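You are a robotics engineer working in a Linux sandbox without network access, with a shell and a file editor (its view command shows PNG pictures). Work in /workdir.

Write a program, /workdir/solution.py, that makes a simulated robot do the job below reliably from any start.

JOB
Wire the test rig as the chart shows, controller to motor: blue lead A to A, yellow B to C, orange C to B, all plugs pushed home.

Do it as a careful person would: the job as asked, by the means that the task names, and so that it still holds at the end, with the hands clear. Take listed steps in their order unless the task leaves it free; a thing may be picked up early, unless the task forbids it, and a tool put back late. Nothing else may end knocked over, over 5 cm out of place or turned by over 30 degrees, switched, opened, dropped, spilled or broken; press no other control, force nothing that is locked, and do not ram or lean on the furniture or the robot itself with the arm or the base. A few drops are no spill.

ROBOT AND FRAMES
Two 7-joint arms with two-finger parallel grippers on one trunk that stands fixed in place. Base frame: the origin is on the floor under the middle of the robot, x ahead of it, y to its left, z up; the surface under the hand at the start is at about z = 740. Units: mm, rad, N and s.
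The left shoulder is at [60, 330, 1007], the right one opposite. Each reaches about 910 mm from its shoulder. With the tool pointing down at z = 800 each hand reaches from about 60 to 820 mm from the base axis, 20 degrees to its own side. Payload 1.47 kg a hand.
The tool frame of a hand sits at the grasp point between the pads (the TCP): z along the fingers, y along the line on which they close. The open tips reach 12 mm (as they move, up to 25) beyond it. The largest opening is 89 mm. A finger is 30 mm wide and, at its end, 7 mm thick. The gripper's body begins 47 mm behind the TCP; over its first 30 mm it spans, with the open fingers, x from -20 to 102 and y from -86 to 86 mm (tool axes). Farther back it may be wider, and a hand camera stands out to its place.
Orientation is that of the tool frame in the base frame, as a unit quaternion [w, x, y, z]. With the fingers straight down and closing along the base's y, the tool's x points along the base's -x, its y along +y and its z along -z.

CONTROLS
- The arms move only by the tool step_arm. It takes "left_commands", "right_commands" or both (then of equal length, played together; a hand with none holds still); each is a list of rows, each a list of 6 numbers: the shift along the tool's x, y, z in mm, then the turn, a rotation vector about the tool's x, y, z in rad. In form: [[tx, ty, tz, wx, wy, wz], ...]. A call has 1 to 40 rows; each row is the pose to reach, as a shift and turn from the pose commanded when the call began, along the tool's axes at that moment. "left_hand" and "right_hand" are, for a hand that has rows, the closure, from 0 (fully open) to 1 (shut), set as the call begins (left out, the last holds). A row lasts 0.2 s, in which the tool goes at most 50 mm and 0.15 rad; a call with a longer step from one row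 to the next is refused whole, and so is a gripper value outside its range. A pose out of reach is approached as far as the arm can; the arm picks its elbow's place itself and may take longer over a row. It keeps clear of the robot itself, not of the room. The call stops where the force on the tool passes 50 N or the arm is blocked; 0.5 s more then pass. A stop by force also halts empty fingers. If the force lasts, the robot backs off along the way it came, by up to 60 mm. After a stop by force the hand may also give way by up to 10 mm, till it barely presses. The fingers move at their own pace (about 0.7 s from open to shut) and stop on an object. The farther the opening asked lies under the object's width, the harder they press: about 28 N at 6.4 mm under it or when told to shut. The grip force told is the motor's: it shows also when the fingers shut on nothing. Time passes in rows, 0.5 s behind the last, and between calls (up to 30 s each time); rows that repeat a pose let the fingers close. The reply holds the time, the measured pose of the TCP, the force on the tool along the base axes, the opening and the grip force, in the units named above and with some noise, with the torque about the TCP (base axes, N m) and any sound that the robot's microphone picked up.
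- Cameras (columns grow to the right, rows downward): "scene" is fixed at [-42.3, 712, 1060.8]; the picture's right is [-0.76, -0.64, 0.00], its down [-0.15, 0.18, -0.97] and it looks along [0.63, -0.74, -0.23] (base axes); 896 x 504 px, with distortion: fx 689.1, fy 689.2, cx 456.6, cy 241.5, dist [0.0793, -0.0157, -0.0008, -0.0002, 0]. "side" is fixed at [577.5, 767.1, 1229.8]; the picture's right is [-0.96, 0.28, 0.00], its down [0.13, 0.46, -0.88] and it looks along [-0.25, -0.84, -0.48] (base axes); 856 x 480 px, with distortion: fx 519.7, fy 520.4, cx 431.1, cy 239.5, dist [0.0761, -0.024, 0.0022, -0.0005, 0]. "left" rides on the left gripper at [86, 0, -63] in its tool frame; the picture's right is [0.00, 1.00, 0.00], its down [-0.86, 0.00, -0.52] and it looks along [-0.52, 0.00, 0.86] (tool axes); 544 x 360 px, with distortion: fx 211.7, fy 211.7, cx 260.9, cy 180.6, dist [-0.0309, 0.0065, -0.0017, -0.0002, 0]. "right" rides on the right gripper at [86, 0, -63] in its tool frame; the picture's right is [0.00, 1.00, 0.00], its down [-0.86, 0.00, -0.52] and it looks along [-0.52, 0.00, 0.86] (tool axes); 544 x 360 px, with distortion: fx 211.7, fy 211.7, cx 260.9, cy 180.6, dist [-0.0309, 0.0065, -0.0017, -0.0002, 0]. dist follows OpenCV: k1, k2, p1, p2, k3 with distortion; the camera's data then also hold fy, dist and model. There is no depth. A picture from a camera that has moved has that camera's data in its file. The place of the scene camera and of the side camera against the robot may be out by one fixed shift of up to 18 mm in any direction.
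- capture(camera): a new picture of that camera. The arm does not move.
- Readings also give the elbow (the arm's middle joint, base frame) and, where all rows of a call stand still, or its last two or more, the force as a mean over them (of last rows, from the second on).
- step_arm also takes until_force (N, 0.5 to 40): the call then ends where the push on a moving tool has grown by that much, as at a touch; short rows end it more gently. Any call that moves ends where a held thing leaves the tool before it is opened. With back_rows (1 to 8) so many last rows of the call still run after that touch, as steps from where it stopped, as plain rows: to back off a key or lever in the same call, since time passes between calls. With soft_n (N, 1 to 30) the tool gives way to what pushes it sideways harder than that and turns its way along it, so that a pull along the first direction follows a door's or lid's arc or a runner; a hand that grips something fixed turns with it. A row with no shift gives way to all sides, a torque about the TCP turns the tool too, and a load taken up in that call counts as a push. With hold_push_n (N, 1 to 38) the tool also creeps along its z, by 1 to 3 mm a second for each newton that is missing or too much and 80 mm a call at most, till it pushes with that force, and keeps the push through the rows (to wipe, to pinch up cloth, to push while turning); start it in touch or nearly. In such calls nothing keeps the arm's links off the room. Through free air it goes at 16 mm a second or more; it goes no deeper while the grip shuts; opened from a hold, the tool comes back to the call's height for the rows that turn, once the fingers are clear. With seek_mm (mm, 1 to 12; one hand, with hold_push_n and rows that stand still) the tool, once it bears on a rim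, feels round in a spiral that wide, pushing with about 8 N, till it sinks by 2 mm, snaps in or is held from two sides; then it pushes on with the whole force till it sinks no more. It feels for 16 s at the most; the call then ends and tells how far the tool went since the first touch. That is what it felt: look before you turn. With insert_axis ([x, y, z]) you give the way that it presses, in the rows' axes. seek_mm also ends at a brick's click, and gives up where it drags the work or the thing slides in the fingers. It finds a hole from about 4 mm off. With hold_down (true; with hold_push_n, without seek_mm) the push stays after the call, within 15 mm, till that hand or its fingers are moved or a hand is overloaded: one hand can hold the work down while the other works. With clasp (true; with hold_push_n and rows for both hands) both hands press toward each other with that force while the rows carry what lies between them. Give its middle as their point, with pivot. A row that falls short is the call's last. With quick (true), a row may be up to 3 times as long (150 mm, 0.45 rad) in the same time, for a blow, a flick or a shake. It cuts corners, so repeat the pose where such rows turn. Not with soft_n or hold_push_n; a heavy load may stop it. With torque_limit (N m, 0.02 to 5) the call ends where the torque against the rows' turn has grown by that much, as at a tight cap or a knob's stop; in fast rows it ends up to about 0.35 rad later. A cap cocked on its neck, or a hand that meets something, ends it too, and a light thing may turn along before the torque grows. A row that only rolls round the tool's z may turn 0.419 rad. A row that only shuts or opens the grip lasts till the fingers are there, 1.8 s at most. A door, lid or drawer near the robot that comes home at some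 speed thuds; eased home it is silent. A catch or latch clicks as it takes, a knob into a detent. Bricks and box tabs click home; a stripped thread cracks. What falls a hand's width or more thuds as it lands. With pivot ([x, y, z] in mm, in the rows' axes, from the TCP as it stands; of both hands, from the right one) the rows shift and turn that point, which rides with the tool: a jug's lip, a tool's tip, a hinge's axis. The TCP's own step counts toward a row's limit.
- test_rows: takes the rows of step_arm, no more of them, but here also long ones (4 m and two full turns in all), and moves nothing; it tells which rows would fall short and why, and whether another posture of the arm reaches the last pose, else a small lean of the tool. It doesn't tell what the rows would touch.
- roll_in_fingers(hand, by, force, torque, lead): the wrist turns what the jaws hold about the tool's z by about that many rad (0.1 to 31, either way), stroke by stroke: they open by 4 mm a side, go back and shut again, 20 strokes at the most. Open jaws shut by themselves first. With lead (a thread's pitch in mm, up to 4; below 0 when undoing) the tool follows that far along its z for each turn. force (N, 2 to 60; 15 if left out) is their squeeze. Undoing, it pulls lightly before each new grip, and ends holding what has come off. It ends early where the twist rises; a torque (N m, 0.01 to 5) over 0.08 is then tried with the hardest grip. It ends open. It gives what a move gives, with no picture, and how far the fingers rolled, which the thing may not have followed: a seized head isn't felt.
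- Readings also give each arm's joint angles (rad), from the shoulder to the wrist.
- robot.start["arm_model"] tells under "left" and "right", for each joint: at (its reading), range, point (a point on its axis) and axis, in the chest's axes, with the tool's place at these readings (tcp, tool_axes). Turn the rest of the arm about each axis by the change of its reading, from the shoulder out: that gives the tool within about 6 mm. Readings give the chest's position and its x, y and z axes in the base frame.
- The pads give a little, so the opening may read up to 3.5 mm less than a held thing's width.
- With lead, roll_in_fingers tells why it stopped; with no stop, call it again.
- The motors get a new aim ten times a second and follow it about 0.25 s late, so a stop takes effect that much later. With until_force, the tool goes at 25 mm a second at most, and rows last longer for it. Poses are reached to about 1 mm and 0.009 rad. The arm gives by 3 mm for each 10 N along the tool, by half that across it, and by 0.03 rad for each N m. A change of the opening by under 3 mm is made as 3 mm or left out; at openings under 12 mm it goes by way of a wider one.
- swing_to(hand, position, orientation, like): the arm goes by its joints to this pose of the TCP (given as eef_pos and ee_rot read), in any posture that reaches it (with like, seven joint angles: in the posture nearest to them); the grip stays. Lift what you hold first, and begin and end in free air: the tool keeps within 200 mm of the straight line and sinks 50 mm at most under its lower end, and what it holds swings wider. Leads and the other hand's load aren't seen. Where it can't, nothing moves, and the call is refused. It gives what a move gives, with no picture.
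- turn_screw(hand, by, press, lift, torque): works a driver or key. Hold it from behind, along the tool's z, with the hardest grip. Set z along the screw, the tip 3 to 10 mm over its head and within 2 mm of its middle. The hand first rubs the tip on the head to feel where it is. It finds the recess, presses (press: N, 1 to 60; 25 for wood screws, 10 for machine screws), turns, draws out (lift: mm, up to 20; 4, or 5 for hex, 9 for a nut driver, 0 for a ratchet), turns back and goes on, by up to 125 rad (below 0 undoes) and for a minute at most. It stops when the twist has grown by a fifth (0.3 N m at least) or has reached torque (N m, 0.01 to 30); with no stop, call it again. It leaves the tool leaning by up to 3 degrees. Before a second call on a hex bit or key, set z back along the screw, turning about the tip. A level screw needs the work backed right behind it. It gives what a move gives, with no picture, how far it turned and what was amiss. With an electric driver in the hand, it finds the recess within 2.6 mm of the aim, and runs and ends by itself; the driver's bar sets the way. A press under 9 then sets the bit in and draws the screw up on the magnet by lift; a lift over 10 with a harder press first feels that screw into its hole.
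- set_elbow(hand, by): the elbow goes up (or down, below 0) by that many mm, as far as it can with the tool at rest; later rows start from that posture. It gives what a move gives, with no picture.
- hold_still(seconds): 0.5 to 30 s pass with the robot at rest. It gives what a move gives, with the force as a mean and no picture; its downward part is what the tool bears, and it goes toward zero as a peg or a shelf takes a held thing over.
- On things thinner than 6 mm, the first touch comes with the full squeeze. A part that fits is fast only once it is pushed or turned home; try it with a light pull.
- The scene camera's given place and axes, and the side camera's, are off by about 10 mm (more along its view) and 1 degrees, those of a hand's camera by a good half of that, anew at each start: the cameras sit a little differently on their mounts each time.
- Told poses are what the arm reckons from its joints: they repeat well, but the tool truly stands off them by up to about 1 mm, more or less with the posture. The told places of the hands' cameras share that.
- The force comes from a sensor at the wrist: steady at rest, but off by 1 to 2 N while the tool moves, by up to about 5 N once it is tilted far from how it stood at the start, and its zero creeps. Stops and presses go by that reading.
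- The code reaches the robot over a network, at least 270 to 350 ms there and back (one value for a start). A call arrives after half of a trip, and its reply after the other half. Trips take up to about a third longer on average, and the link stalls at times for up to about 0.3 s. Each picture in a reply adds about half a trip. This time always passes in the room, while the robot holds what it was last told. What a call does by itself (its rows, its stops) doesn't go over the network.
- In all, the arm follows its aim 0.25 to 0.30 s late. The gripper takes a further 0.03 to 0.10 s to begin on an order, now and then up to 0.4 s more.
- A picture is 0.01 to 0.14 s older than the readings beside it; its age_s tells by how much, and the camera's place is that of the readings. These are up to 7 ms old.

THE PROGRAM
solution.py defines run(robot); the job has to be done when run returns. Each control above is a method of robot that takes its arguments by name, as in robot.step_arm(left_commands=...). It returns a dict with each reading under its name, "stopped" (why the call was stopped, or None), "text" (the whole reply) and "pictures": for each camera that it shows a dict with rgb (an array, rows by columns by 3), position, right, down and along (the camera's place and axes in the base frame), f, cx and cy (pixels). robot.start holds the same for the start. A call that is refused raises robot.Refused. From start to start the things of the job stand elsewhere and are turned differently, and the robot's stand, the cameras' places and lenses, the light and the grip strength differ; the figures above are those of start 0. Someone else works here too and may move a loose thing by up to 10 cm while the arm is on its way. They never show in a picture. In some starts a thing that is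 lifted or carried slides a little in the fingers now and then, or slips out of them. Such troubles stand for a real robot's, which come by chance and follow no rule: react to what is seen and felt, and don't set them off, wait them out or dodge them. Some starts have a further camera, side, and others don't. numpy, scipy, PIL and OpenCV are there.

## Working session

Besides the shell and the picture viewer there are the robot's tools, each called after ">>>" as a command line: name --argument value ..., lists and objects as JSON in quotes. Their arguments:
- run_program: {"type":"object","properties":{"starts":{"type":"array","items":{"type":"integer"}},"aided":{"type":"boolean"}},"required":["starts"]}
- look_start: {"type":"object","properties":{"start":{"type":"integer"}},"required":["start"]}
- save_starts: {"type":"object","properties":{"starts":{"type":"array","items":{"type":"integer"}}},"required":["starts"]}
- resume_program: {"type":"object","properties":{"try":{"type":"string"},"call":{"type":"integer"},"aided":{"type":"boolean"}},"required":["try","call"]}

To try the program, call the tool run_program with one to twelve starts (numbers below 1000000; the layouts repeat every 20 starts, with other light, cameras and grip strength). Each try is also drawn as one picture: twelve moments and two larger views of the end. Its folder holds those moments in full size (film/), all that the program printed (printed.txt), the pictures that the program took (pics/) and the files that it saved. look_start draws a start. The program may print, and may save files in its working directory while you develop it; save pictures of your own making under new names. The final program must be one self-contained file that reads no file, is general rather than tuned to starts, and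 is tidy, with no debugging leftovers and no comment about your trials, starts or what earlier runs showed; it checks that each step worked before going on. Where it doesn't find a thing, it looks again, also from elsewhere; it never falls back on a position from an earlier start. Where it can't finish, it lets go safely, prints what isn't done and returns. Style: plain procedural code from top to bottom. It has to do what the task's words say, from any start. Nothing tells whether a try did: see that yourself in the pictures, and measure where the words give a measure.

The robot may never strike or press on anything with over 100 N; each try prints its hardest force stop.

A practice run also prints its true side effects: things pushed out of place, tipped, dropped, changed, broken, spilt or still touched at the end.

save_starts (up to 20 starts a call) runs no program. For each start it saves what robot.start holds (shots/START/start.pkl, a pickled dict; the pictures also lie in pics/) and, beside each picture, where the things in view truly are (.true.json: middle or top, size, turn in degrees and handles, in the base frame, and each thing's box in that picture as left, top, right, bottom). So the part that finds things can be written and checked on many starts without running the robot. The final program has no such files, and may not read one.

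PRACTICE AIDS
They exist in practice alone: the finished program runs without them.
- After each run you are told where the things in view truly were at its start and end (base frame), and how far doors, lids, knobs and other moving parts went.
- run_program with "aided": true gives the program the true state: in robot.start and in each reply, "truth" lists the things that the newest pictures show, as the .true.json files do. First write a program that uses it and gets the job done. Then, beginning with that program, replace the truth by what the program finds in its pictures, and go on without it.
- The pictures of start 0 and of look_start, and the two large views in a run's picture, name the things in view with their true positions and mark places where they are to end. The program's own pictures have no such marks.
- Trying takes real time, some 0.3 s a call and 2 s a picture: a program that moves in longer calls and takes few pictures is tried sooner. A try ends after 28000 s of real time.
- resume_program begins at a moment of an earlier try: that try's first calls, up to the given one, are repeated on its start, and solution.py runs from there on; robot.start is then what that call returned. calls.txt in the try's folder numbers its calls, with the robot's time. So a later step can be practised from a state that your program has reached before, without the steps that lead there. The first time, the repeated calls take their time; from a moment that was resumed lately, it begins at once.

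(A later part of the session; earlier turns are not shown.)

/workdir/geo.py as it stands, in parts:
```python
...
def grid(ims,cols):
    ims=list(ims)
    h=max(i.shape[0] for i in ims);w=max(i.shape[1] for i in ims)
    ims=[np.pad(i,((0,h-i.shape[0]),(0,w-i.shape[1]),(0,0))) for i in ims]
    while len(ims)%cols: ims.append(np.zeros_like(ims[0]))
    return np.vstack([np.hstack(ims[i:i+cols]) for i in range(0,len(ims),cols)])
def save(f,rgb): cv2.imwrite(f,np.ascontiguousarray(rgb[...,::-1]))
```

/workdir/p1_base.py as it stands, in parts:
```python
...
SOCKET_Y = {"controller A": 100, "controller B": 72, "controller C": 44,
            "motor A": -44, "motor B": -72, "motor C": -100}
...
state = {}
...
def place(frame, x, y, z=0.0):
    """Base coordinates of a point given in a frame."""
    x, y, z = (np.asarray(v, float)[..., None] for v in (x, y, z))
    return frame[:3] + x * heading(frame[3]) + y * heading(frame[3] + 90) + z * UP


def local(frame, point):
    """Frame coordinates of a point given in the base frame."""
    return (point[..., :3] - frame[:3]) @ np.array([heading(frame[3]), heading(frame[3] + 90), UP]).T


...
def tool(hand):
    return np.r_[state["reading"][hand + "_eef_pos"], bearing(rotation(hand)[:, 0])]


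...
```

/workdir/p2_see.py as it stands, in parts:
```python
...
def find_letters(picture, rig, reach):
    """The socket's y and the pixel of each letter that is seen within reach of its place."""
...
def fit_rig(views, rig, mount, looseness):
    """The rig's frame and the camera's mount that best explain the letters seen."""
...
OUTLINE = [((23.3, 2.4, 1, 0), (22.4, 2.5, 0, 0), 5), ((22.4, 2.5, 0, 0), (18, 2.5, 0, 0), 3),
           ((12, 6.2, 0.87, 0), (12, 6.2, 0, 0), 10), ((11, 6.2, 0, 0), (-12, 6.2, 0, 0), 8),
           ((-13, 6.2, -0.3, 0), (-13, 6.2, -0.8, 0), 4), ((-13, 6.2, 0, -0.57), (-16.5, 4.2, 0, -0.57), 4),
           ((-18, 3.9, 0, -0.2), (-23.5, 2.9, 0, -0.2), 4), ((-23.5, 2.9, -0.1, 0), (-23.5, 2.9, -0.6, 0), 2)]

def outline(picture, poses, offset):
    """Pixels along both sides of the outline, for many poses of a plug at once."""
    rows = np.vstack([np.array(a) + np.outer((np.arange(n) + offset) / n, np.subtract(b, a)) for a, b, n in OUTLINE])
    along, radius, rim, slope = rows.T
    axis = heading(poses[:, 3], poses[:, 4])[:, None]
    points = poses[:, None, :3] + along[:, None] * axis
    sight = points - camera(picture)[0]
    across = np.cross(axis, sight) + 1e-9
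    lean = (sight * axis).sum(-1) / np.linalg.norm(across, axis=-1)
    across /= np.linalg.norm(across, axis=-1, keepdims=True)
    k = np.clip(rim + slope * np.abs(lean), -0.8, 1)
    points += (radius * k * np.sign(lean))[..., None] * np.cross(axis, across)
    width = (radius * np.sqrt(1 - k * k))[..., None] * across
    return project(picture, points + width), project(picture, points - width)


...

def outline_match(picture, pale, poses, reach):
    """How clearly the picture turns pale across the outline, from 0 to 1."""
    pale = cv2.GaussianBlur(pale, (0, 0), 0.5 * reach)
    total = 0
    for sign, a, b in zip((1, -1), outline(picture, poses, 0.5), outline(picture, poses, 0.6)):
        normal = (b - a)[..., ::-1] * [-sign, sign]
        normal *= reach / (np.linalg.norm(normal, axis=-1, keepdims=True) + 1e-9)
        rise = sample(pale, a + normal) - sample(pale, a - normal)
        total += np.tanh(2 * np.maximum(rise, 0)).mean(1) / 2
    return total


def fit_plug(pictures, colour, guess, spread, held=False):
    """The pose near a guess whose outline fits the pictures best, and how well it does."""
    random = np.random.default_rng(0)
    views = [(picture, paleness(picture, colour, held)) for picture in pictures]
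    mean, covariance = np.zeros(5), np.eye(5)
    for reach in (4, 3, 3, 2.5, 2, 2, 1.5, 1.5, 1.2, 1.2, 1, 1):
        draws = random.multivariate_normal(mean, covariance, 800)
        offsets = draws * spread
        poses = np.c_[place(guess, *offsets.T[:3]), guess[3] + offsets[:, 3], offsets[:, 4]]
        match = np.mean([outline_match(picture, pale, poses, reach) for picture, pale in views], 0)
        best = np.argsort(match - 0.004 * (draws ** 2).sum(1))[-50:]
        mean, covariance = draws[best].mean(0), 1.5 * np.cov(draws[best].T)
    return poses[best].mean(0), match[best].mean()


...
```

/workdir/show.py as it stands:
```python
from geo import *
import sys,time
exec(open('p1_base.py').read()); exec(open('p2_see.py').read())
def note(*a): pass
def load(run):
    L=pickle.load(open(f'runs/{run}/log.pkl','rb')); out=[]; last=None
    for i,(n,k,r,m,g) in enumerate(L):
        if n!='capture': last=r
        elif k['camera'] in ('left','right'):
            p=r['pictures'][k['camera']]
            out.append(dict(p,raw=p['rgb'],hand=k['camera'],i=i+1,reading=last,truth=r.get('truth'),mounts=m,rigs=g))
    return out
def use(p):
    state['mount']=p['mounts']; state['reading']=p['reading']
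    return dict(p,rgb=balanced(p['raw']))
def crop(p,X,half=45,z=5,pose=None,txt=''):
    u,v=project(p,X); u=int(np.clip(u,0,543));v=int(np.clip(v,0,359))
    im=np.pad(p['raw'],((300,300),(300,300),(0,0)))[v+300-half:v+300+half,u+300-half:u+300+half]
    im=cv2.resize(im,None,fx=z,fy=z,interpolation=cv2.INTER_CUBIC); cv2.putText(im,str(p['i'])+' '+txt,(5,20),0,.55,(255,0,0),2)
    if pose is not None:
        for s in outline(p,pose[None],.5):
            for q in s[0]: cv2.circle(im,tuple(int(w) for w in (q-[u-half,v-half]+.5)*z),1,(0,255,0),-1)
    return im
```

```bash
cd /workdir; cat > t9.py <<'E'
from show import *
np.set_printoptions(precision=0,suppress=True,linewidth=200)
for run in ('007_start0','007_start10','007_start2'):
    L=pickle.load(open(f'runs/{run}/log.pkl','rb'))
    print(run); last=None
    for i,(n,k,r,m,g) in enumerate(L):
        if n=='capture': continue
        e=np.array(r['right_elbow'])
        if last is None or abs(e[1]-last[1])>35:
            state['reading']=r
            print(i+1,n,'elbow',e,'tool',tool('right'),np.degrees(r['right_joint angles']))
            last=e
    del L
E
python t9.py
```

```text
007_start0
1 swing_to elbow [  81. -453. 1277.] tool [ 420. -194. 1053. -180.] [  81.  -31.  -48.  120.  -22.   82. -139.]
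2 swing_to elbow [ -63. -324. 1278.] tool [ 360. -350.  980.   -0.] [ -3. -34.  -1. 146.  -0.  69.  -4.]
3 step_arm elbow [ 168. -278. 1279.] tool [462.   1. 913.  -4.] [ 14.  14.  27. 110.  -8.  58.  49.]
11 step_arm elbow [ 206. -237. 1249.] tool [446.  70. 846.  -4.] [ 25.  26.  23. 106. -13.  51.  58.]
13 step_arm elbow [ 143. -291. 1290.] tool [437. -70. 847.  -4.] [ 13.   8.  22. 129.  -4.  43.  42.]
734 step_arm elbow [ 169. -254. 1274.] tool [348.  78. 847.  -1.] [ 22.  17.  34. 119. -14.  47.  66.]
742 step_arm elbow [ 184. -312. 1277.] tool [360.  15. 842. 164.] [-14.  19.  65. 129. -24.  46. -98.]
747 step_arm elbow [ 172. -262. 1275.] tool [398.  74. 907.   4.] [ 18.  17.  35. 109. -12.  57.  54.]
792 step_arm elbow [ 225. -316. 1255.] tool [394.  31. 847. 171.] [ -12.   28.   63.  120.  -32.   52. -101.]
804 step_arm elbow [ 193. -270. 1266.] tool [350.  77. 846.   0.] [  8.  22.  49. 119. -22.  48.  70.]
815 step_arm elbow [ 277. -357. 1209.] tool [398.  32. 847. 171.] [-21.  44.  77. 117. -50.  62. -90.]
820 step_arm elbow [ 121. -322. 1298.] tool [316.  20. 902.  18.] [-49.   9. 104. 131. -11.  52.  44.]
823 step_arm elbow [  71. -552. 1205.] tool [ 328. -213.  926.    2.] [-98.  54. 129. 151. -41.  75.  58.]
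850 step_arm elbow [ 211. -289. 1260.] tool [339.  73. 844.   2.] [ -2.  26.  61. 121. -30.  50.  75.]
881 step_arm elbow [ 289. -388. 1188.] tool [364.  17. 842. 166.] [-27.  51.  86. 124. -58.  66. -78.]
886 step_arm elbow [ 211. -297. 1261.] tool [391.  71. 904.  11.] [ -5.  25.  63. 110. -26.  60.  58.]
910 step_arm elbow [ -56. -239. 1265.] tool [ 341. -370.  940.   -0.] [-31. -39.  21. 153.  14.  65. -21.]
914 step_arm elbow [ 109. -328. 1301.] tool [ 503. -332.  906.    4.] [-33.  -1.  33. 128.   1.  52.  -5.]
920 step_arm elbow [ 178. -370. 1277.] tool [ 497. -324.  780.    8.] [-31.  16.  31. 136. -15.  32.   3.]
925 step_arm elbow [  66. -294. 1302.] tool [ 403. -200.  836.    4.] [-22.  -9.  43. 148.   9.  39.  10.]
972 step_arm elbow [ 196. -330. 1272.] tool [ 450. -111.  794.    6.] [-16.  19.  45. 131. -22.  38.  39.]
980 step_arm elbow [  83. -293. 1302.] tool [ 395. -118.  845.    6.] [-21.  -5.  54. 142.   6.  41.  22.]
984 step_arm elbow [ -28. -238. 1276.] tool [ 344. -188.  846.  -57.] [-27. -30.  56. 156.  34.  48.  58.]
988 step_arm elbow [  91. -292. 1301.] tool [ 375. -243.  775.  -59.] [-49.  -6.  67. 158.  12.  25.  65.]
992 step_arm elbow [  15. -244. 1288.] tool [ 376. -243.  836.  -59.] [-36. -23.  55. 155.  28.  43.  53.]
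993 step_arm elbow [  96. -304. 1301.] tool [ 432. -207.  836.    9.] [-34.  -3.  52. 143.   5.  39.   6.]
1198 step_arm elbow [  22. -264. 1295.] tool [324.  -6. 906.  17.] [-20. -15.  69. 133.  17.  54.  20.]
1202 step_arm elbow [  60. -209. 1279.] tool [348.  -7. 815.  18.] [-67. -18. 116. 135.  25.  40.  12.]
1205 step_arm elbow [ 139. -372. 1291.] tool [288. -27. 862.  18.] [-60.  19. 113. 144. -24.  47.  53.]
1207 step_arm elbow [ 183. -316. 1278.] tool [348.  -6. 813.  23.] [-16.  18.  64. 135. -27.  40.  45.]
1210 step_arm elbow [ 130. -368. 1294.] tool [288. -28. 862.  19.] [-64.  17. 117. 144. -21.  46.  50.]
1212 step_arm elbow [  61. -206. 1278.] tool [346.  -7. 810.  23.] [-68. -18. 117. 135.  26.  40.   7.]
1215 step_arm elbow [ 136. -375. 1291.] tool [288. -32. 858.  23.] [-63.  19. 116. 145. -24.  46.  48.]
1217 step_arm elbow [ 179. -313. 1279.] tool [348.  -6. 815.  24.] [-14.  17.  63. 134. -25.  40.  43.]
1221 step_arm elbow [  30. -261. 1295.] tool [336. -11. 906.  17.] [-25. -14.  71. 132.  17.  54.  18.]
1225 step_arm elbow [  61. -205. 1277.] tool [347.  -6. 811.  23.] [-68. -19. 117. 135.  26.  40.   6.]
1228 step_arm elbow [  -6. -266. 1290.] tool [288. -33. 861.  23.] [-13. -20.  65. 144.  25.  47.  11.]
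1230 step_arm elbow [ 182. -314. 1278.] tool [348.  -6. 812.  23.] [-15.  18.  63. 135. -25.  40.  43.]
1233 step_arm elbow [  -7. -262. 1289.] tool [288. -28. 862.  19.] [-15. -20.  67. 144.  26.  47.  14.]
1235 step_arm elbow [  57. -202. 1276.] tool [347.  -6. 811.  22.] [-67. -19. 116. 135.  28.  40.   6.]
1238 step_arm elbow [  -7. -262. 1289.] tool [288. -29. 861.  19.] [-15. -20.  68. 144.  25.  47.  14.]
1240 step_arm elbow [  56. -198. 1274.] tool [355.  -3. 818.  19.] [-67. -21. 115. 133.  29.  42.   7.]
1247 step_arm elbow [  53. -254. 1295.] tool [319. -15. 837.  17.] [-41. -10.  92. 140.  16.  41.  21.]
1268 step_arm elbow [ -78. -313. 1270.] tool [ 250. -124.  846.   54.] [  8. -34.  43. 163.  31.  48. -30.]
1277 step_arm elbow [   6. -268. 1293.] tool [276. -36. 835.  24.] [-12. -17.  67. 148.  24.  41.  12.]
1282 step_arm elbow [ 135. -364. 1293.] tool [276. -36. 836.  24.] [-60.  17. 113. 148. -24.  41.  48.]
1285 step_arm elbow [ 137. -315. 1294.] tool [284. -36. 790.  24.] [-30.  10.  80. 149. -19.  31.  42.]
1288 step_arm elbow [ 142. -374. 1290.] tool [284. -36. 846.  24.] [-60.  19. 111. 146. -26.  44.  48.]
1289 step_arm elbow [ 146. -432. 1273.] tool [266. -45. 905.  24.] [-68.  31. 126. 145. -30.  59.  54.]
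1291 step_arm elbow [ 150. -487. 1243.] tool [ 245. -107.  846.   52.] [-75.  42. 121. 159. -44.  55.  32.]
1293 step_arm elbow [ 173. -392. 1275.] tool [283. -57. 814.  56.] [-52.  26. 100. 150. -39.  42.  24.]
1296 step_arm elbow [ 189. -349. 1275.] tool [285. -58. 765.  55.] [-32.  22.  76. 151. -43.  31.  27.]
1299 step_arm elbow [ 167. -409. 1273.] tool [285. -59. 836.  55.] [-59.  28. 107. 149. -38.  47.  23.]
1300 step_arm elbow [ 146. -370. 1289.] tool [276. -35. 835.  24.] [-57.  19. 109. 148. -28.  42.  50.]
1302 step_arm elbow [ 132. -315. 1296.] tool [280. -34. 795.  24.] [-34.   9.  85. 149. -18.  31.  42.]
1305 step_arm elbow [ 141. -368. 1291.] tool [276. -36. 836.  24.] [-58.  18. 111. 148. -26.  42.  49.]
1308 step_arm elbow [ 126. -306. 1296.] tool [284. -36. 790.  24.] [-26.   7.  77. 149. -14.  30.  39.]
1311 step_arm elbow [ 136. -370. 1292.] tool [284. -37. 846.  24.] [-62.  18. 114. 147. -24.  43.  47.]
1312 step_arm elbow [ 142. -431. 1275.] tool [266. -45. 905.  24.] [-70.  31. 127. 145. -28.  58.  53.]
1314 step_arm elbow [ 144. -485. 1247.] tool [ 244. -107.  846.   51.] [-76.  41. 123. 160. -43.  54.  31.]
1316 step_arm elbow [ 164. -384. 1281.] tool [285. -58. 814.  55.] [-54.  23. 101. 150. -36.  41.  23.]
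1318 step_arm elbow [ 170. -348. 1283.] tool [284. -57. 779.  55.] [-37.  18.  83. 151. -36.  32.  22.]
1322 step_arm elbow [ 159. -401. 1279.] tool [284. -57. 836.  55.] [-60.  26. 109. 149. -35.  45.  22.]
1325 step_arm elbow [ 121. -307. 1297.] tool [282. -34. 795.  24.] [-32.   6.  84. 149. -13.  31.  38.]
1328 step_arm elbow [ 136. -365. 1293.] tool [276. -36. 836.  24.] [-60.  17. 112. 148. -24.  41.  48.]
1331 step_arm elbow [ 140. -318. 1293.] tool [284. -36. 791.  24.] [-31.  11.  81. 149. -21.  31.  44.]
1334 step_arm elbow [ 140. -371. 1291.] tool [285. -36. 846.  24.] [-60.  19. 112. 146. -25.  44.  48.]
1335 step_arm elbow [ 146. -432. 1273.] tool [266. -44. 905.  24.] [-68.  31. 126. 145. -30.  58.  54.]
1337 step_arm elbow [ 149. -487. 1244.] tool [ 245. -107.  846.   52.] [-75.  42. 122. 159. -44.  55.  32.]
1339 step_arm elbow [ 171. -391. 1276.] tool [283. -58. 813.  55.] [-53.  25. 100. 150. -39.  42.  24.]
1342 step_arm elbow [ 187. -347. 1276.] tool [284. -57. 765.  55.] [-31.  21.  75. 151. -42.  31.  26.]
1345 step_arm elbow [ 166. -407. 1274.] tool [285. -58. 837.  55.] [-59.  27. 107. 149. -37.  47.  23.]
1346 step_arm elbow [ 144. -369. 1290.] tool [275. -35. 834.  24.] [-57.  19. 109. 148. -27.  42.  50.]
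1348 step_arm elbow [ 128. -313. 1296.] tool [281. -34. 796.  24.] [-35.   8.  86. 149. -16.  31.  41.]
1351 step_arm elbow [ 140. -368. 1291.] tool [276. -36. 837.  24.] [-59.  18. 111. 148. -26.  42.  49.]
1354 step_arm elbow [ 133. -311. 1295.] tool [284. -37. 790.  24.] [-29.   9.  80. 149. -18.  30.  42.]
1357 step_arm elbow [ 139. -373. 1291.] tool [284. -37. 846.  24.] [-61.  19. 113. 147. -26.  44.  48.]
1358 step_arm elbow [  51. -540. 1218.] tool [ 315. -214.  897.   12.] [-103.   51.  131.  157.  -39.   68.   46.]
007_start10
1 swing_to elbow [  68. -472. 1269.] tool [ 408. -218. 1067.  180.] [  78.  -35.  -45.  121.  -24.   86. -139.]
2 swing_to elbow [ -63. -323. 1278.] tool [ 360. -350.  980.   -0.] [ -3. -34.  -0. 146.  -0.  69.  -4.]
3 step_arm elbow [ 228. -271. 1246.] tool [577. -48. 906.   0.] [14. 27. 18. 93. -9. 62. 34.]
16 step_arm elbow [ -72. -321. 1274.] tool [ 341. -370.  941.    0.] [ -5. -36.  -3. 153.  -2.  63.  -7.]
929 step_arm elbow [ 192. -281. 1269.] tool [ 525. -115.  836.   -9.] [ 18.  18.   8. 117.  -3.  45.  36.]
975 step_arm elbow [ 106. -321. 1301.] tool [ 493. -245.  906.    4.] [  8.  -1.   3. 129.   0.  52.   7.]
981 step_arm elbow [ 223. -285. 1252.] tool [ 544. -157.  780.    2.] [ 14.  25.   6. 118.  -4.  37.  21.]
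986 step_arm elbow [ 207. -248. 1252.] tool [507.  -9. 836.   4.] [ 26.  25.  11. 108.  -6.  48.  36.]
1330 step_arm elbow [ 124. -283. 1294.] tool [397. -28. 860.  17.] [ 24.   6.  18. 130.  -3.  45.  28.]
1382 step_arm elbow [ -74. -335. 1273.] tool [ 341. -370.  940.    0.] [ -1. -37.  -7. 153.  -5.  63.  -4.]
007_start2
1 swing_to elbow [  80. -458. 1275.] tool [ 418. -199. 1044.  180.] [  81.  -32.  -48.  122.  -23.   81. -138.]
2 swing_to elbow [ -62. -322. 1278.] tool [ 360. -350.  980.    0.] [ -4. -34.  -0. 146.   0.  69.  -4.]
3 step_arm elbow [ 198. -276. 1265.] tool [519. -28. 897.  -4.] [ 14.  20.  22. 104.  -9.  57.  44.]
11 step_arm elbow [ 218. -239. 1242.] tool [489.  45. 845.  -4.] [ 24.  28.  19. 102. -12.  52.  53.]
13 step_arm elbow [ 163. -292. 1284.] tool [478. -96. 846.  -4.] [ 12.  12.  18. 125.  -5.  44.  37.]
845 step_arm elbow [  91. -328. 1303.] tool [ 484. -324.  906.  -18.] [ -3.  -4.   3. 132.   0.  52.  18.]
857 step_arm elbow [ 163. -283. 1282.] tool [466. -80. 836. -17.] [ 19.  12.  13. 125.  -4.  43.  52.]
881 step_arm elbow [  31. -328. 1303.] tool [ 398. -188.  907.   -7.] [ 14. -15.   9. 143.   3.  52.  28.]
885 step_arm elbow [ 164. -291. 1283.] tool [ 465. -118.  814.   -7.] [ 14.  12.  13. 131.  -5.  38.  38.]
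892 step_arm elbow [ 199. -240. 1255.] tool [458.  41. 836.  -7.] [ 28.  24.  17. 109.  -9.  48.  56.]
1135 step_arm elbow [ -77. -360. 1270.] tool [ 339. -370.  939.   -0.] [  7. -38. -14. 154.  -9.  64.   0.]
```

```bash
cd /workdir; python - <<'E'
import re
s=open('p2_see.py').read()
s=s.replace('''def outline(picture, poses, offset):
    """Pixels along both sides of the outline, for many poses of a plug at once."""
    rows = np.vstack([np.array(a) + np.outer((np.arange(n) + offset) / n, np.subtract(b, a)) for a, b, n in OUTLINE])''',
'''def outline(picture, poses, offset, stretches=OUTLINE):
    """Pixels along both sides of the outline, for many poses of a plug at once."""
    rows = np.vstack([np.array(a) + np.outer((np.arange(n) + offset) / n, np.subtract(b, a)) for a, b, n in stretches])''')
s=s.replace('def outline_match(picture, pale, poses, reach):','def outline_match(picture, pale, poses, reach, stretches):')
s=s.replace('outline(picture, poses, 0.5), outline(picture, poses, 0.6))','outline(picture, poses, 0.5, stretches), outline(picture, poses, 0.6, stretches))')
s=s.replace('def fit_plug(pictures, colour, guess, spread, held=False):','def fit_plug(pictures, colour, guess, spread, held=False, stretches=OUTLINE):')
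s=s.replace('outline_match(picture, pale, poses, reach) for','outline_match(picture, pale, poses, reach, stretches) for')
open('p2_see.py','w').write(s)
E
cat > t10.py <<'E'
from show import *
np.set_printoptions(precision=1,suppress=True,linewidth=200)
ims=[]
for run in ('007_start0','007_start10','007_start2'):
    P=load(run); n=0
    for p in P:
        state['mount']=p['mounts']; state['reading']=p['reading']
        if p['rigs'] is None or p['i']<50: continue
        T=local(p['rigs'],tool(p['hand']))
        if abs(T[0]+72)>3 or abs(T[2]-70)>3: continue
        y=min(SOCKET_Y.values(),key=lambda v:abs(v-T[1])); colour={100:'blue',72:'yellow',-72:'orange',-44:'blue',-100:'yellow',44:'orange'}[y]
        p=use(p); L=find_letters(p,p['rigs'],14)
        if len(L)<3: continue
        rig=fit_rig([(p,L)],p['rigs'],p['mounts'][p['hand']],1e-4)[0]
        q,m=fit_plug([p],colour,np.r_[place(rig,-15,y),rig[3]],[3,1,0.4,2,2],stretches=OUTLINE[3:])
        tr=[(local(rig,np.array(t['centre']))-[0,y,0],t['tilt']-90) for t in p['truth'] if 'bullet' in t['name'] and np.linalg.norm(t['centre']-q[:3])<15]
        print(run,p['i'],colour,local(rig,q)-[0,y,0],'m %.2f'%m,tr); n+=1
        if n in(1,3,7,9): ims.append(crop(p,place(rig,-18,y),45,3,q,'%.1f'%local(rig,q)[0]))
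    del P
save('v/a.png',grid(ims,4))
E
python t10.py
```

```text
007_start0 70 blue [-17.   -0.6  -0.1] m 0.84 [(array([-16.9,  -0.6,  -1.2]), 3)]
007_start0 92 blue [-16.7  -0.5  -0.1] m 0.83 [(array([-17.2,  -0.5,  -1.1]), 3)]
007_start0 113 blue [-16.7  -0.7  -0.1] m 0.84 [(array([-16.9,  -0.7,  -1.2]), 3)]
007_start0 134 blue [-16.8  -0.7  -0.1] m 0.83 [(array([-16.8,  -0.3,  -1.2]), 3)]
007_start0 536 yellow [-20.   -0.8   0.1] m 0.85 [(array([-19. ,  -1. ,  -1.2]), 4)]
007_start0 560 yellow [-19.3  -0.7   0.2] m 0.81 [(array([-18.2,  -0.9,  -1.2]), 3)]
007_start0 582 yellow [-19.1  -0.7   0.2] m 0.79 [(array([-18. ,  -0.8,  -1.2]), 3)]
007_start0 603 yellow [-18.9  -0.5   0.2] m 0.81 [(array([-16.9,  -0.3,  -1.3]), 3)]
007_start0 730 yellow [-16.4   0.3   0.2] m 0.76 [(array([-13.1,   0.5,   0.8]), -2)]
007_start0 940 orange [-15.8  -0.2   0.1] m 0.91 [(array([-15.8,   1. ,   0.4]), 0)]
007_start0 960 orange [-14.3   0.6   0. ] m 0.90 [(array([-14.4,   2. ,  -0.5]), 2)]
007_start0 981 orange [-14.    0.9   0. ] m 0.86 [(array([-15. ,   2.5,  -0.9]), 3)]
007_start0 1012 orange [-15.   -0.2   0.1] m 0.85 [(array([-15.3,   0.9,   0.3]), 0)]
007_start0 1032 orange [-15.   -0.6  -0.1] m 0.82 [(array([-14.9,   0.8,  -0.6]), 2)]
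007_start0 1053 orange [-14.2  -0.8   0.1] m 0.80 [(array([-15.2,   0.8,  -0.7]), 2)]
007_start0 1073 orange [-14.   -0.7   0.2] m 0.65 [(array([-15.7,   1.1,  -0.8]), 2)]
007_start10 62 blue [-14.3   0.8  -0.2] m 0.85 [(array([-13.4,   1.4,   1. ]), -2)]
007_start10 85 blue [-13.4  -0.3  -0.2] m 0.79 [(array([-13.1,   0.4,  -1.1]), 2)]
007_start10 103 blue [-13.4  -0.5  -0.1] m 0.79 [(array([-12.6,   0.2,  -1.1]), 3)]
007_start10 121 blue [-13.4  -0.5  -0.2] m 0.81 [(array([-13.2,  -0.3,  -1.1]), 3)]
007_start10 532 yellow [-16.2   0.6   0.2] m 0.82 [(array([-14.1,   1. ,   0.1]), -1)]
007_start10 553 yellow [-14.7  -0.2   0.2] m 0.85 [(array([-13.5,   0.4,  -1. ]), 2)]
007_start10 571 yellow [-15.   -0.3   0.1] m 0.86 [(array([-12.5,  -0.2,  -0.9]), 2)]
007_start10 590 yellow [-15.2  -0.1   0.1] m 0.86 [(array([-12.9,   0.1,  -1.1]), 2)]
007_start10 953 orange [-14.6   0.1   0.1] m 0.91 [(array([-14.6,   1.1,   0.1]), 1)]
007_start10 974 orange [-14.5   1.    0. ] m 0.88 [(array([-14.7,   1.9,  -0.9]), 2)]
007_start10 1005 orange [-15.7   0.2   0.1] m 0.87 [(array([-14.4,   0.9,  -0. ]), -1)]
007_start10 1027 orange [-14.5  -0.4   0.1] m 0.86 [(array([-14.3,   0.6,  -1. ]), 2)]
007_start10 1049 orange [-14.5  -0.3   0.1] m 0.85 [(array([-14.2,   1. ,  -1. ]), 2)]
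007_start10 1070 orange [-14.4  -0.3   0.1] m 0.86 [(array([-14.7,   0.4,  -1. ]), 2)]
007_start2 58 blue [-14.3  -0.2  -0.2] m 0.86 [(array([-14.4,   1.9,  -0.1]), -1)]
007_start2 82 blue [-13.4  -0.4  -0.1] m 0.80 [(array([-13.3,   1.3,  -1.1]), 2)]
007_start2 102 blue [-13.4  -0.5  -0.2] m 0.82 [(array([-14. ,   0.6,  -1. ]), 3)]
007_start2 122 blue [-13.4  -0.7  -0.1] m 0.84 [(array([-13.9,   0.6,  -1. ]), 3)]
007_start2 518 yellow [-15.1  -0.    0.1] m 0.84 [(array([-13.5,   1.3,   0.1]), 0)]
007_start2 539 yellow [-15.2  -0.5   0.1] m 0.85 [(array([-14.4,   0.2,  -1. ]), 2)]
007_start2 559 yellow [-15.3  -0.5   0.1] m 0.86 [(array([-14.1,   1.1,  -0.8]), 2)]
007_start2 577 yellow [-14.9  -0.5  -0. ] m 0.85 [(array([-14. ,   1.1,  -0.9]), 2)]
007_start2 880 orange [-15.4  -0.1   0.1] m 0.90 [(array([-15.8,   0.3,   0.1]), 1)]
007_start2 910 orange [-15.8   0.2   0.1] m 0.89 [(array([-15.7,  -0.1,   0. ]), 0)]
007_start2 930 orange [-14.9  -0.7   0.1] m 0.84 [(array([-14.9,  -1.4,   0.1]), 1)]
007_start2 949 orange [-14.8  -0.7   0. ] m 0.85 [(array([-14.8,  -1.6,  -0.9]), 2)]
007_start2 971 orange [-14.7  -0.5   0.1] m 0.85 [(array([-15.8,  -1.1,  -0.9]), 2)]
007_start2 1272 orange [-16.1   0.6   0.2] m 0.85 [(array([-14.5,   1.4,  -0. ]), 0)]
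007_start2 1294 orange [-15.1  -0.1   0.1] m 0.83 [(array([-13. ,   0.9,   0.1]), 1)]
007_start2 1318 orange [-14.9  -0.4   0.1] m 0.84 [(array([-13.2,   0.5,  -0.8]), 2)]
007_start2 1340 orange [-14.7  -0.2   0.1] m 0.86 [(array([-13. ,   1.2,  -0.9]), 2)]
```

```bash
cd /workdir; python - <<'E'
from show import *
np.set_printoptions(precision=1,suppress=True,linewidth=200)
P=load('007_start2')
for p in P:
    if p['i'] in (58,880,910):
        for t in p['truth']: print(p['i'],{k:v for k,v in t.items() if k!='boxes'}, local(p['rigs'],np.array(t.get('centre',t.get('top')))))
        print()
E
grep -n -E "snap|PUSH|==" runs/007_start2/printed.txt | sed -n 1,60p | cut -c1-170 | grep -A12 orange | head -30; tail -45 runs/007_start2/printed.txt | head -8 | cut -c1-200
```

```text
58 {'name': 'blue phase lead', 'centre': [400.0, 103.0, 755.0], 'corners': [[347.0, 101.0, 742.0], [365.0, 65.0, 750.0], [483.0, 75.0, 776.0], [436.0, 184.0, 753.0]], 'top_z': 776.0} [-119.9  123.5  -21.1]
58 {'name': 'blue bullet plug', 'centre': [452.0, 198.0, 753.0], 'size': [12.0, 12.0, 47.0], 'yaw': -46.0, 'tilt': 90, 'foot_top_z': [746.0, 760.0]} [-74.7 221.9 -23.1]
58 {'name': 'blue bullet plug', 'centre': [504.0, 74.0, 776.0], 'size': [12.0, 12.0, 47.0], 'yaw': -93.0, 'tilt': 89, 'foot_top_z': [770.0, 782.0]} [-14.2 101.8  -0.1]
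58 {'name': 'yellow phase lead', 'centre': [435.0, 312.0, 750.0], 'corners': [[376.0, 300.0, 749.0], [392.0, 273.0, 749.0], [507.0, 327.0, 753.0], [486.0, 365.0, 753.0]], 'top_z': 753.0} [-99.6 334.4 -26.1]
58 {'name': 'yellow bullet plug', 'centre': [504.0, 376.0, 753.0], 'size': [12.0, 12.0, 47.0], 'yaw': -61.0, 'tilt': 90, 'foot_top_z': [747.0, 759.0]} [-35.2 403.1 -23.1]
58 {'name': 'yellow bullet plug', 'centre': [526.0, 338.0, 753.0], 'size': [12.0, 12.0, 47.0], 'yaw': -60.0, 'tilt': 90, 'foot_top_z': [747.0, 759.0]} [-10.6 366.7 -23.1]
58 {'name': 'orange phase lead', 'centre': [488.0, -347.0, 750.0], 'corners': [[429.0, -337.0, 749.0], [434.0, -367.0, 749.0], [561.0, -360.0, 753.0], [555.0, -316.0, 753.0]], 'top_z': 753.0} [  -0.7 -319.3  -26.1]
58 {'name': 'orange bullet plug', 'centre': [576.0, -313.0, 753.0], 'size': [12.0, 12.0, 47.0], 'yaw': -82.0, 'tilt': 90, 'foot_top_z': [747.0, 759.0]} [  84.7 -279.2  -23.1]
58 {'name': 'orange bullet plug', 'centre': [583.0, -357.0, 753.0], 'size': [12.0, 12.0, 47.0], 'yaw': -82.0, 'tilt': 90, 'foot_top_z': [747.0, 759.0]} [  94.7 -322.6  -23.1]
58 {'name': 'motor test rig', 'centre': [562.0, -30.0, 774.0], 'size': [270.0, 110.0, 68.0], 'yaw': -94.0, 'tilt': 0, 'foot_top_z': [740.0, 808.0]} [51.   2.1 -2.1]
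58 {'name': 'first lead board', 'centre': [478.0, 284.0, 743.0], 'size': [180.0, 230.0, 7.0], 'yaw': -61.0, 'tilt': 0, 'foot_top_z': [740.0, 747.0]} [-54.8 309.5 -33.1]
58 {'name': 'second lead board', 'centre': [513.0, -344.0, 743.0], 'size': [110.0, 230.0, 7.0], 'yaw': -82.0, 'tilt': 0, 'foot_top_z': [740.0, 747.0]} [  24.  -314.5  -33.1]
58 {'name': 'wiring chart', 'centre': [778.0, -50.0, 873.0], 'size': [420.0, 193.0, 265.0], 'yaw': -99.0, 'tilt': 0, 'foot_top_z': [740.0, 1005.0]} [267.8  -2.8  96.9]
58 {'name': 'pickup load board', 'centre': [593.0, 299.0, 538.0], 'size': [236.0, 250.0, 17.0], 'yaw': -90.0, 'tilt': 0, 'foot_top_z': [530.0, 547.0]} [  58.9  332.5 -238.1]

880 {'name': 'blue phase lead', 'centre': [407.0, 122.0, 754.0], 'corners': [[354.0, 125.0, 742.0], [368.0, 87.0, 748.0], [487.0, 93.0, 775.0], [451.0, 197.0, 753.0]], 'top_z': 775.0} [-120.   118.8  -21.8]
880 {'name': 'blue bullet plug', 'centre': [467.0, 212.0, 753.0], 'size': [12.0, 12.0, 47.0], 'yaw': -46.0, 'tilt': 90, 'foot_top_z': [746.0, 760.0]} [-71.6 215.5 -22.8]
880 {'name': 'blue bullet plug', 'centre': [508.0, 90.0, 775.0], 'size': [12.0, 12.0, 47.0], 'yaw': -97.0, 'tilt': 92, 'foot_top_z': [769.0, 782.0]} [-15.8  99.6  -0.8]
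880 {'name': 'yellow phase lead', 'centre': [398.0, 105.0, 756.0], 'corners': [[343.0, 103.0, 745.0], [355.0, 74.0, 748.0], [481.0, 66.0, 775.0], [434.0, 193.0, 754.0]], 'top_z': 775.0} [-126.8  100.8  -19.8]
880 {'name': 'yellow bullet plug', 'centre': [447.0, 210.0, 753.0], 'size': [12.0, 12.0, 47.0], 'yaw': -38.0, 'tilt': 88, 'foot_top_z': [747.0, 760.0]} [-91.2 211.1 -22.8]
880 {'name': 'yellow bullet plug', 'centre': [502.0, 63.0, 775.0], 'size': [12.0, 12.0, 47.0], 'yaw': -98.0, 'tilt': 92, 'foot_top_z': [769.0, 782.0]} [-18.4  72.1  -0.8]
880 {'name': 'orange phase lead', 'centre': [389.0, -80.0, 753.0], 'corners': [[333.0, -76.0, 743.0], [447.0, -116.0, 746.0], [465.0, -78.0, 775.0], [339.0, -47.0, 748.0]], 'top_z': 775.0} [-112.7  -83.9  -22.8]
880 {'name': 'orange bullet plug', 'centre': [487.0, -80.0, 776.0], 'size': [12.0, 12.0, 47.0], 'yaw': -97.0, 'tilt': 91, 'foot_top_z': [769.0, 782.0]} [-15.4 -71.7   0.2]
880 {'name': 'orange bullet plug', 'centre': [469.0, -118.0, 746.0], 'size': [12.0, 12.0, 47.0], 'yaw': -96.0, 'tilt': 90, 'foot_top_z': [739.0, 753.0]} [ -28.6 -111.6  -29.8]
880 {'name': 'motor test rig', 'centre': [560.0, -17.0, 774.0], 'size': [270.0, 110.0, 68.0], 'yaw': -97.0, 'tilt': 0, 'foot_top_z': [740.0, 808.0]} [49.1 -0.1 -1.8]
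880 {'name': 'first lead board', 'centre': [478.0, 285.0, 743.0], 'size': [180.0, 230.0, 7.0], 'yaw': -61.0, 'tilt': 0, 'foot_top_z': [740.0, 747.0]} [-69.8 289.3 -32.8]
880 {'name': 'second lead board', 'centre': [513.0, -344.0, 743.0], 'size': [110.0, 230.0, 7.0], 'yaw': -82.0, 'tilt': 0, 'foot_top_z': [740.0, 747.0]} [  43.2 -330.4  -32.8]
880 {'name': 'wiring chart', 'centre': [778.0, -50.0, 873.0], 'size': [420.0, 193.0, 265.0], 'yaw': -99.0, 'tilt': 0, 'foot_top_z': [740.0, 1005.0]} [269.6  -5.7  97.2]

910 {'name': 'blue phase lead', 'centre': [408.0, 122.0, 754.0], 'corners': [[355.0, 124.0, 742.0], [369.0, 87.0, 749.0], [487.0, 93.0, 775.0], [451.0, 197.0, 753.0]], 'top_z': 775.0} [-119.3  118.8  -21.8]
910 {'name': 'blue bullet plug', 'centre': [467.0, 212.0, 753.0], 'size': [12.0, 12.0, 47.0], 'yaw': -46.0, 'tilt': 90, 'foot_top_z': [746.0, 760.0]} [-72.1 215.5 -22.8]
910 {'name': 'blue bullet plug', 'centre': [509.0, 90.0, 776.0], 'size': [12.0, 12.0, 47.0], 'yaw': -97.0, 'tilt': 91, 'foot_top_z': [769.0, 782.0]} [-15.1  99.8   0.2]
910 {'name': 'yellow phase lead', 'centre': [398.0, 106.0, 756.0], 'corners': [[343.0, 103.0, 745.0], [355.0, 74.0, 748.0], [482.0, 67.0, 774.0], [434.0, 193.0, 754.0]], 'top_z': 774.0} [-127.2  101.7  -19.8]
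910 {'name': 'yellow bullet plug', 'centre': [447.0, 210.0, 753.0], 'size': [12.0, 12.0, 47.0], 'yaw': -38.0, 'tilt': 88, 'foot_top_z': [746.0, 760.0]} [-91.7 211.  -22.8]
910 {'name': 'yellow bullet plug', 'centre': [503.0, 64.0, 775.0], 'size': [12.0, 12.0, 47.0], 'yaw': -99.0, 'tilt': 92, 'foot_top_z': [768.0, 782.0]} [-17.8  73.2  -0.8]
910 {'name': 'orange phase lead', 'centre': [417.0, -13.0, 764.0], 'corners': [[365.0, -13.0, 751.0], [466.0, -76.0, 775.0], [480.0, 38.0, 776.0], [370.0, 3.0, 748.0]], 'top_z': 776.0} [-93.4 -14.  -11.8]
910 {'name': 'orange bullet plug', 'centre': [487.0, -79.0, 776.0], 'size': [12.0, 12.0, 47.0], 'yaw': -99.0, 'tilt': 91, 'foot_top_z': [769.0, 782.0]} [-15.7 -70.6   0.2]
910 {'name': 'orange bullet plug', 'centre': [502.0, 35.0, 776.0], 'size': [12.0, 12.0, 47.0], 'yaw': -97.0, 'tilt': 90, 'foot_top_z': [770.0, 782.0]} [-15.1  44.3   0.2]
910 {'name': 'motor test rig', 'centre': [561.0, -17.0, 774.0], 'size': [270.0, 110.0, 68.0], 'yaw': -97.0, 'tilt': 0, 'foot_top_z': [740.0, 808.0]} [49.9  0.2 -1.8]
910 {'name': 'first lead board', 'centre': [478.0, 285.0, 743.0], 'size': [180.0, 230.0, 7.0], 'yaw': -61.0, 'tilt': 0, 'foot_top_z': [740.0, 747.0]} [-70.4 289.3 -32.8]
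910 {'name': 'wiring chart', 'centre': [778.0, -50.0, 873.0], 'size': [420.0, 193.0, 265.0], 'yaw': -99.0, 'tilt': 0, 'foot_top_z': [740.0, 1005.0]} [269.4  -5.3  97.2]
910 {'name': 'second lead board', 'centre': [513.0, -344.0, 743.0], 'size': [110.0, 230.0, 7.0], 'yaw': -82.0, 'tilt': 0, 'foot_top_z': [740.0, 747.0]} [  43.4 -330.3  -32.8]
910 {'name': 'pickup load board', 'centre': [593.0, 299.0, 538.0], 'size': [236.0, 250.0, 17.0], 'yaw': -90.0, 'tilt': 0, 'foot_top_z': [530.0, 547.0]} [  42.   317.7 -237.8]

347:1266.3 == orange motor B right
360:   [875 step_arm t=1316.2] ['heard: snap']
361:1316.2 PUSH 7.3:-1 7.3:4 8.0:9 9.0:9 10.6:9 True [-8.9, -0.9, 4.7]
364:1325.1 == orange controller C right
374:   [905 step_arm t=1380.9] ['heard: snap']
375:1380.9 PUSH 8.5:7 8.6:11 8.7:12 10.4:12 11.3:12 True [-13.0, -5.8, -3.9]
377:1411.5 PUSH 6.8:0 6.9:3 6.9:9 7.1:11 7.2:12 7.9:15 7.9:17 8.0:18 8.1:20 8.2:22 9.5:23 9.5:23 18.2:11 False [-10.8, 0.7, 3.4]
380:1440.3 PUSH 8.5:1 8.5:6 8.7:11 8.9:12 8.9:15 9.0:17 9.2:18 9.2:21 11.3:18 11.3:21 11.4:22 18.9:10 False [-9.6, 2.2, 2.3]
383:1473.4 PUSH 8.3:1 8.4:6 8.5:9 8.6:12 8.7:13 8.8:15 9.0:17 9.0:19 9.1:20 9.2:22 11.7:21 11.7:23 13.9:20 14.0:22 16.2:20 False [-20.6, -1.1, 7.3]
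386:1506.8 PUSH 8.2:0 8.3:6 8.3:9 8.4:11 8.5:13 8.6:14 8.6:16 8.5:18 8.6:20 8.6:21 12.3:18 12.4:19 12.4:20 12.5:22 16.2:19 False [-19.4, 0.8, 6.4]
388:1513.4 == orange controller C right
396:1535.4 == orange controller C right
405:1563.7 == orange controller C right
418:1605.9 == orange controller C right
426:1628.3 == orange controller C right
437:1661.0 == orange controller C right
2052.8 rig 5 [6.02 0.48 0.17] -1.6 0.09
2052.8 seat controller C [-2.33 -0.19 -0.14] match 0.69
2079.6 PUSH 8.2:-0 8.3:5 8.4:11 8.4:12 8.5:13 8.5:15 8.6:18 8.7:20 8.7:22 8.6:23 8.6:27 12.3:22 12.3:24 12.3:26 15.8:21 False [-21.5, 2.2, 7.1]
2088.2 RESULT {'motor B': 'orange'}
calls 1361 min right elbow y -360.1 max left elbow y 354.0
........................................
........................................
........................................
```

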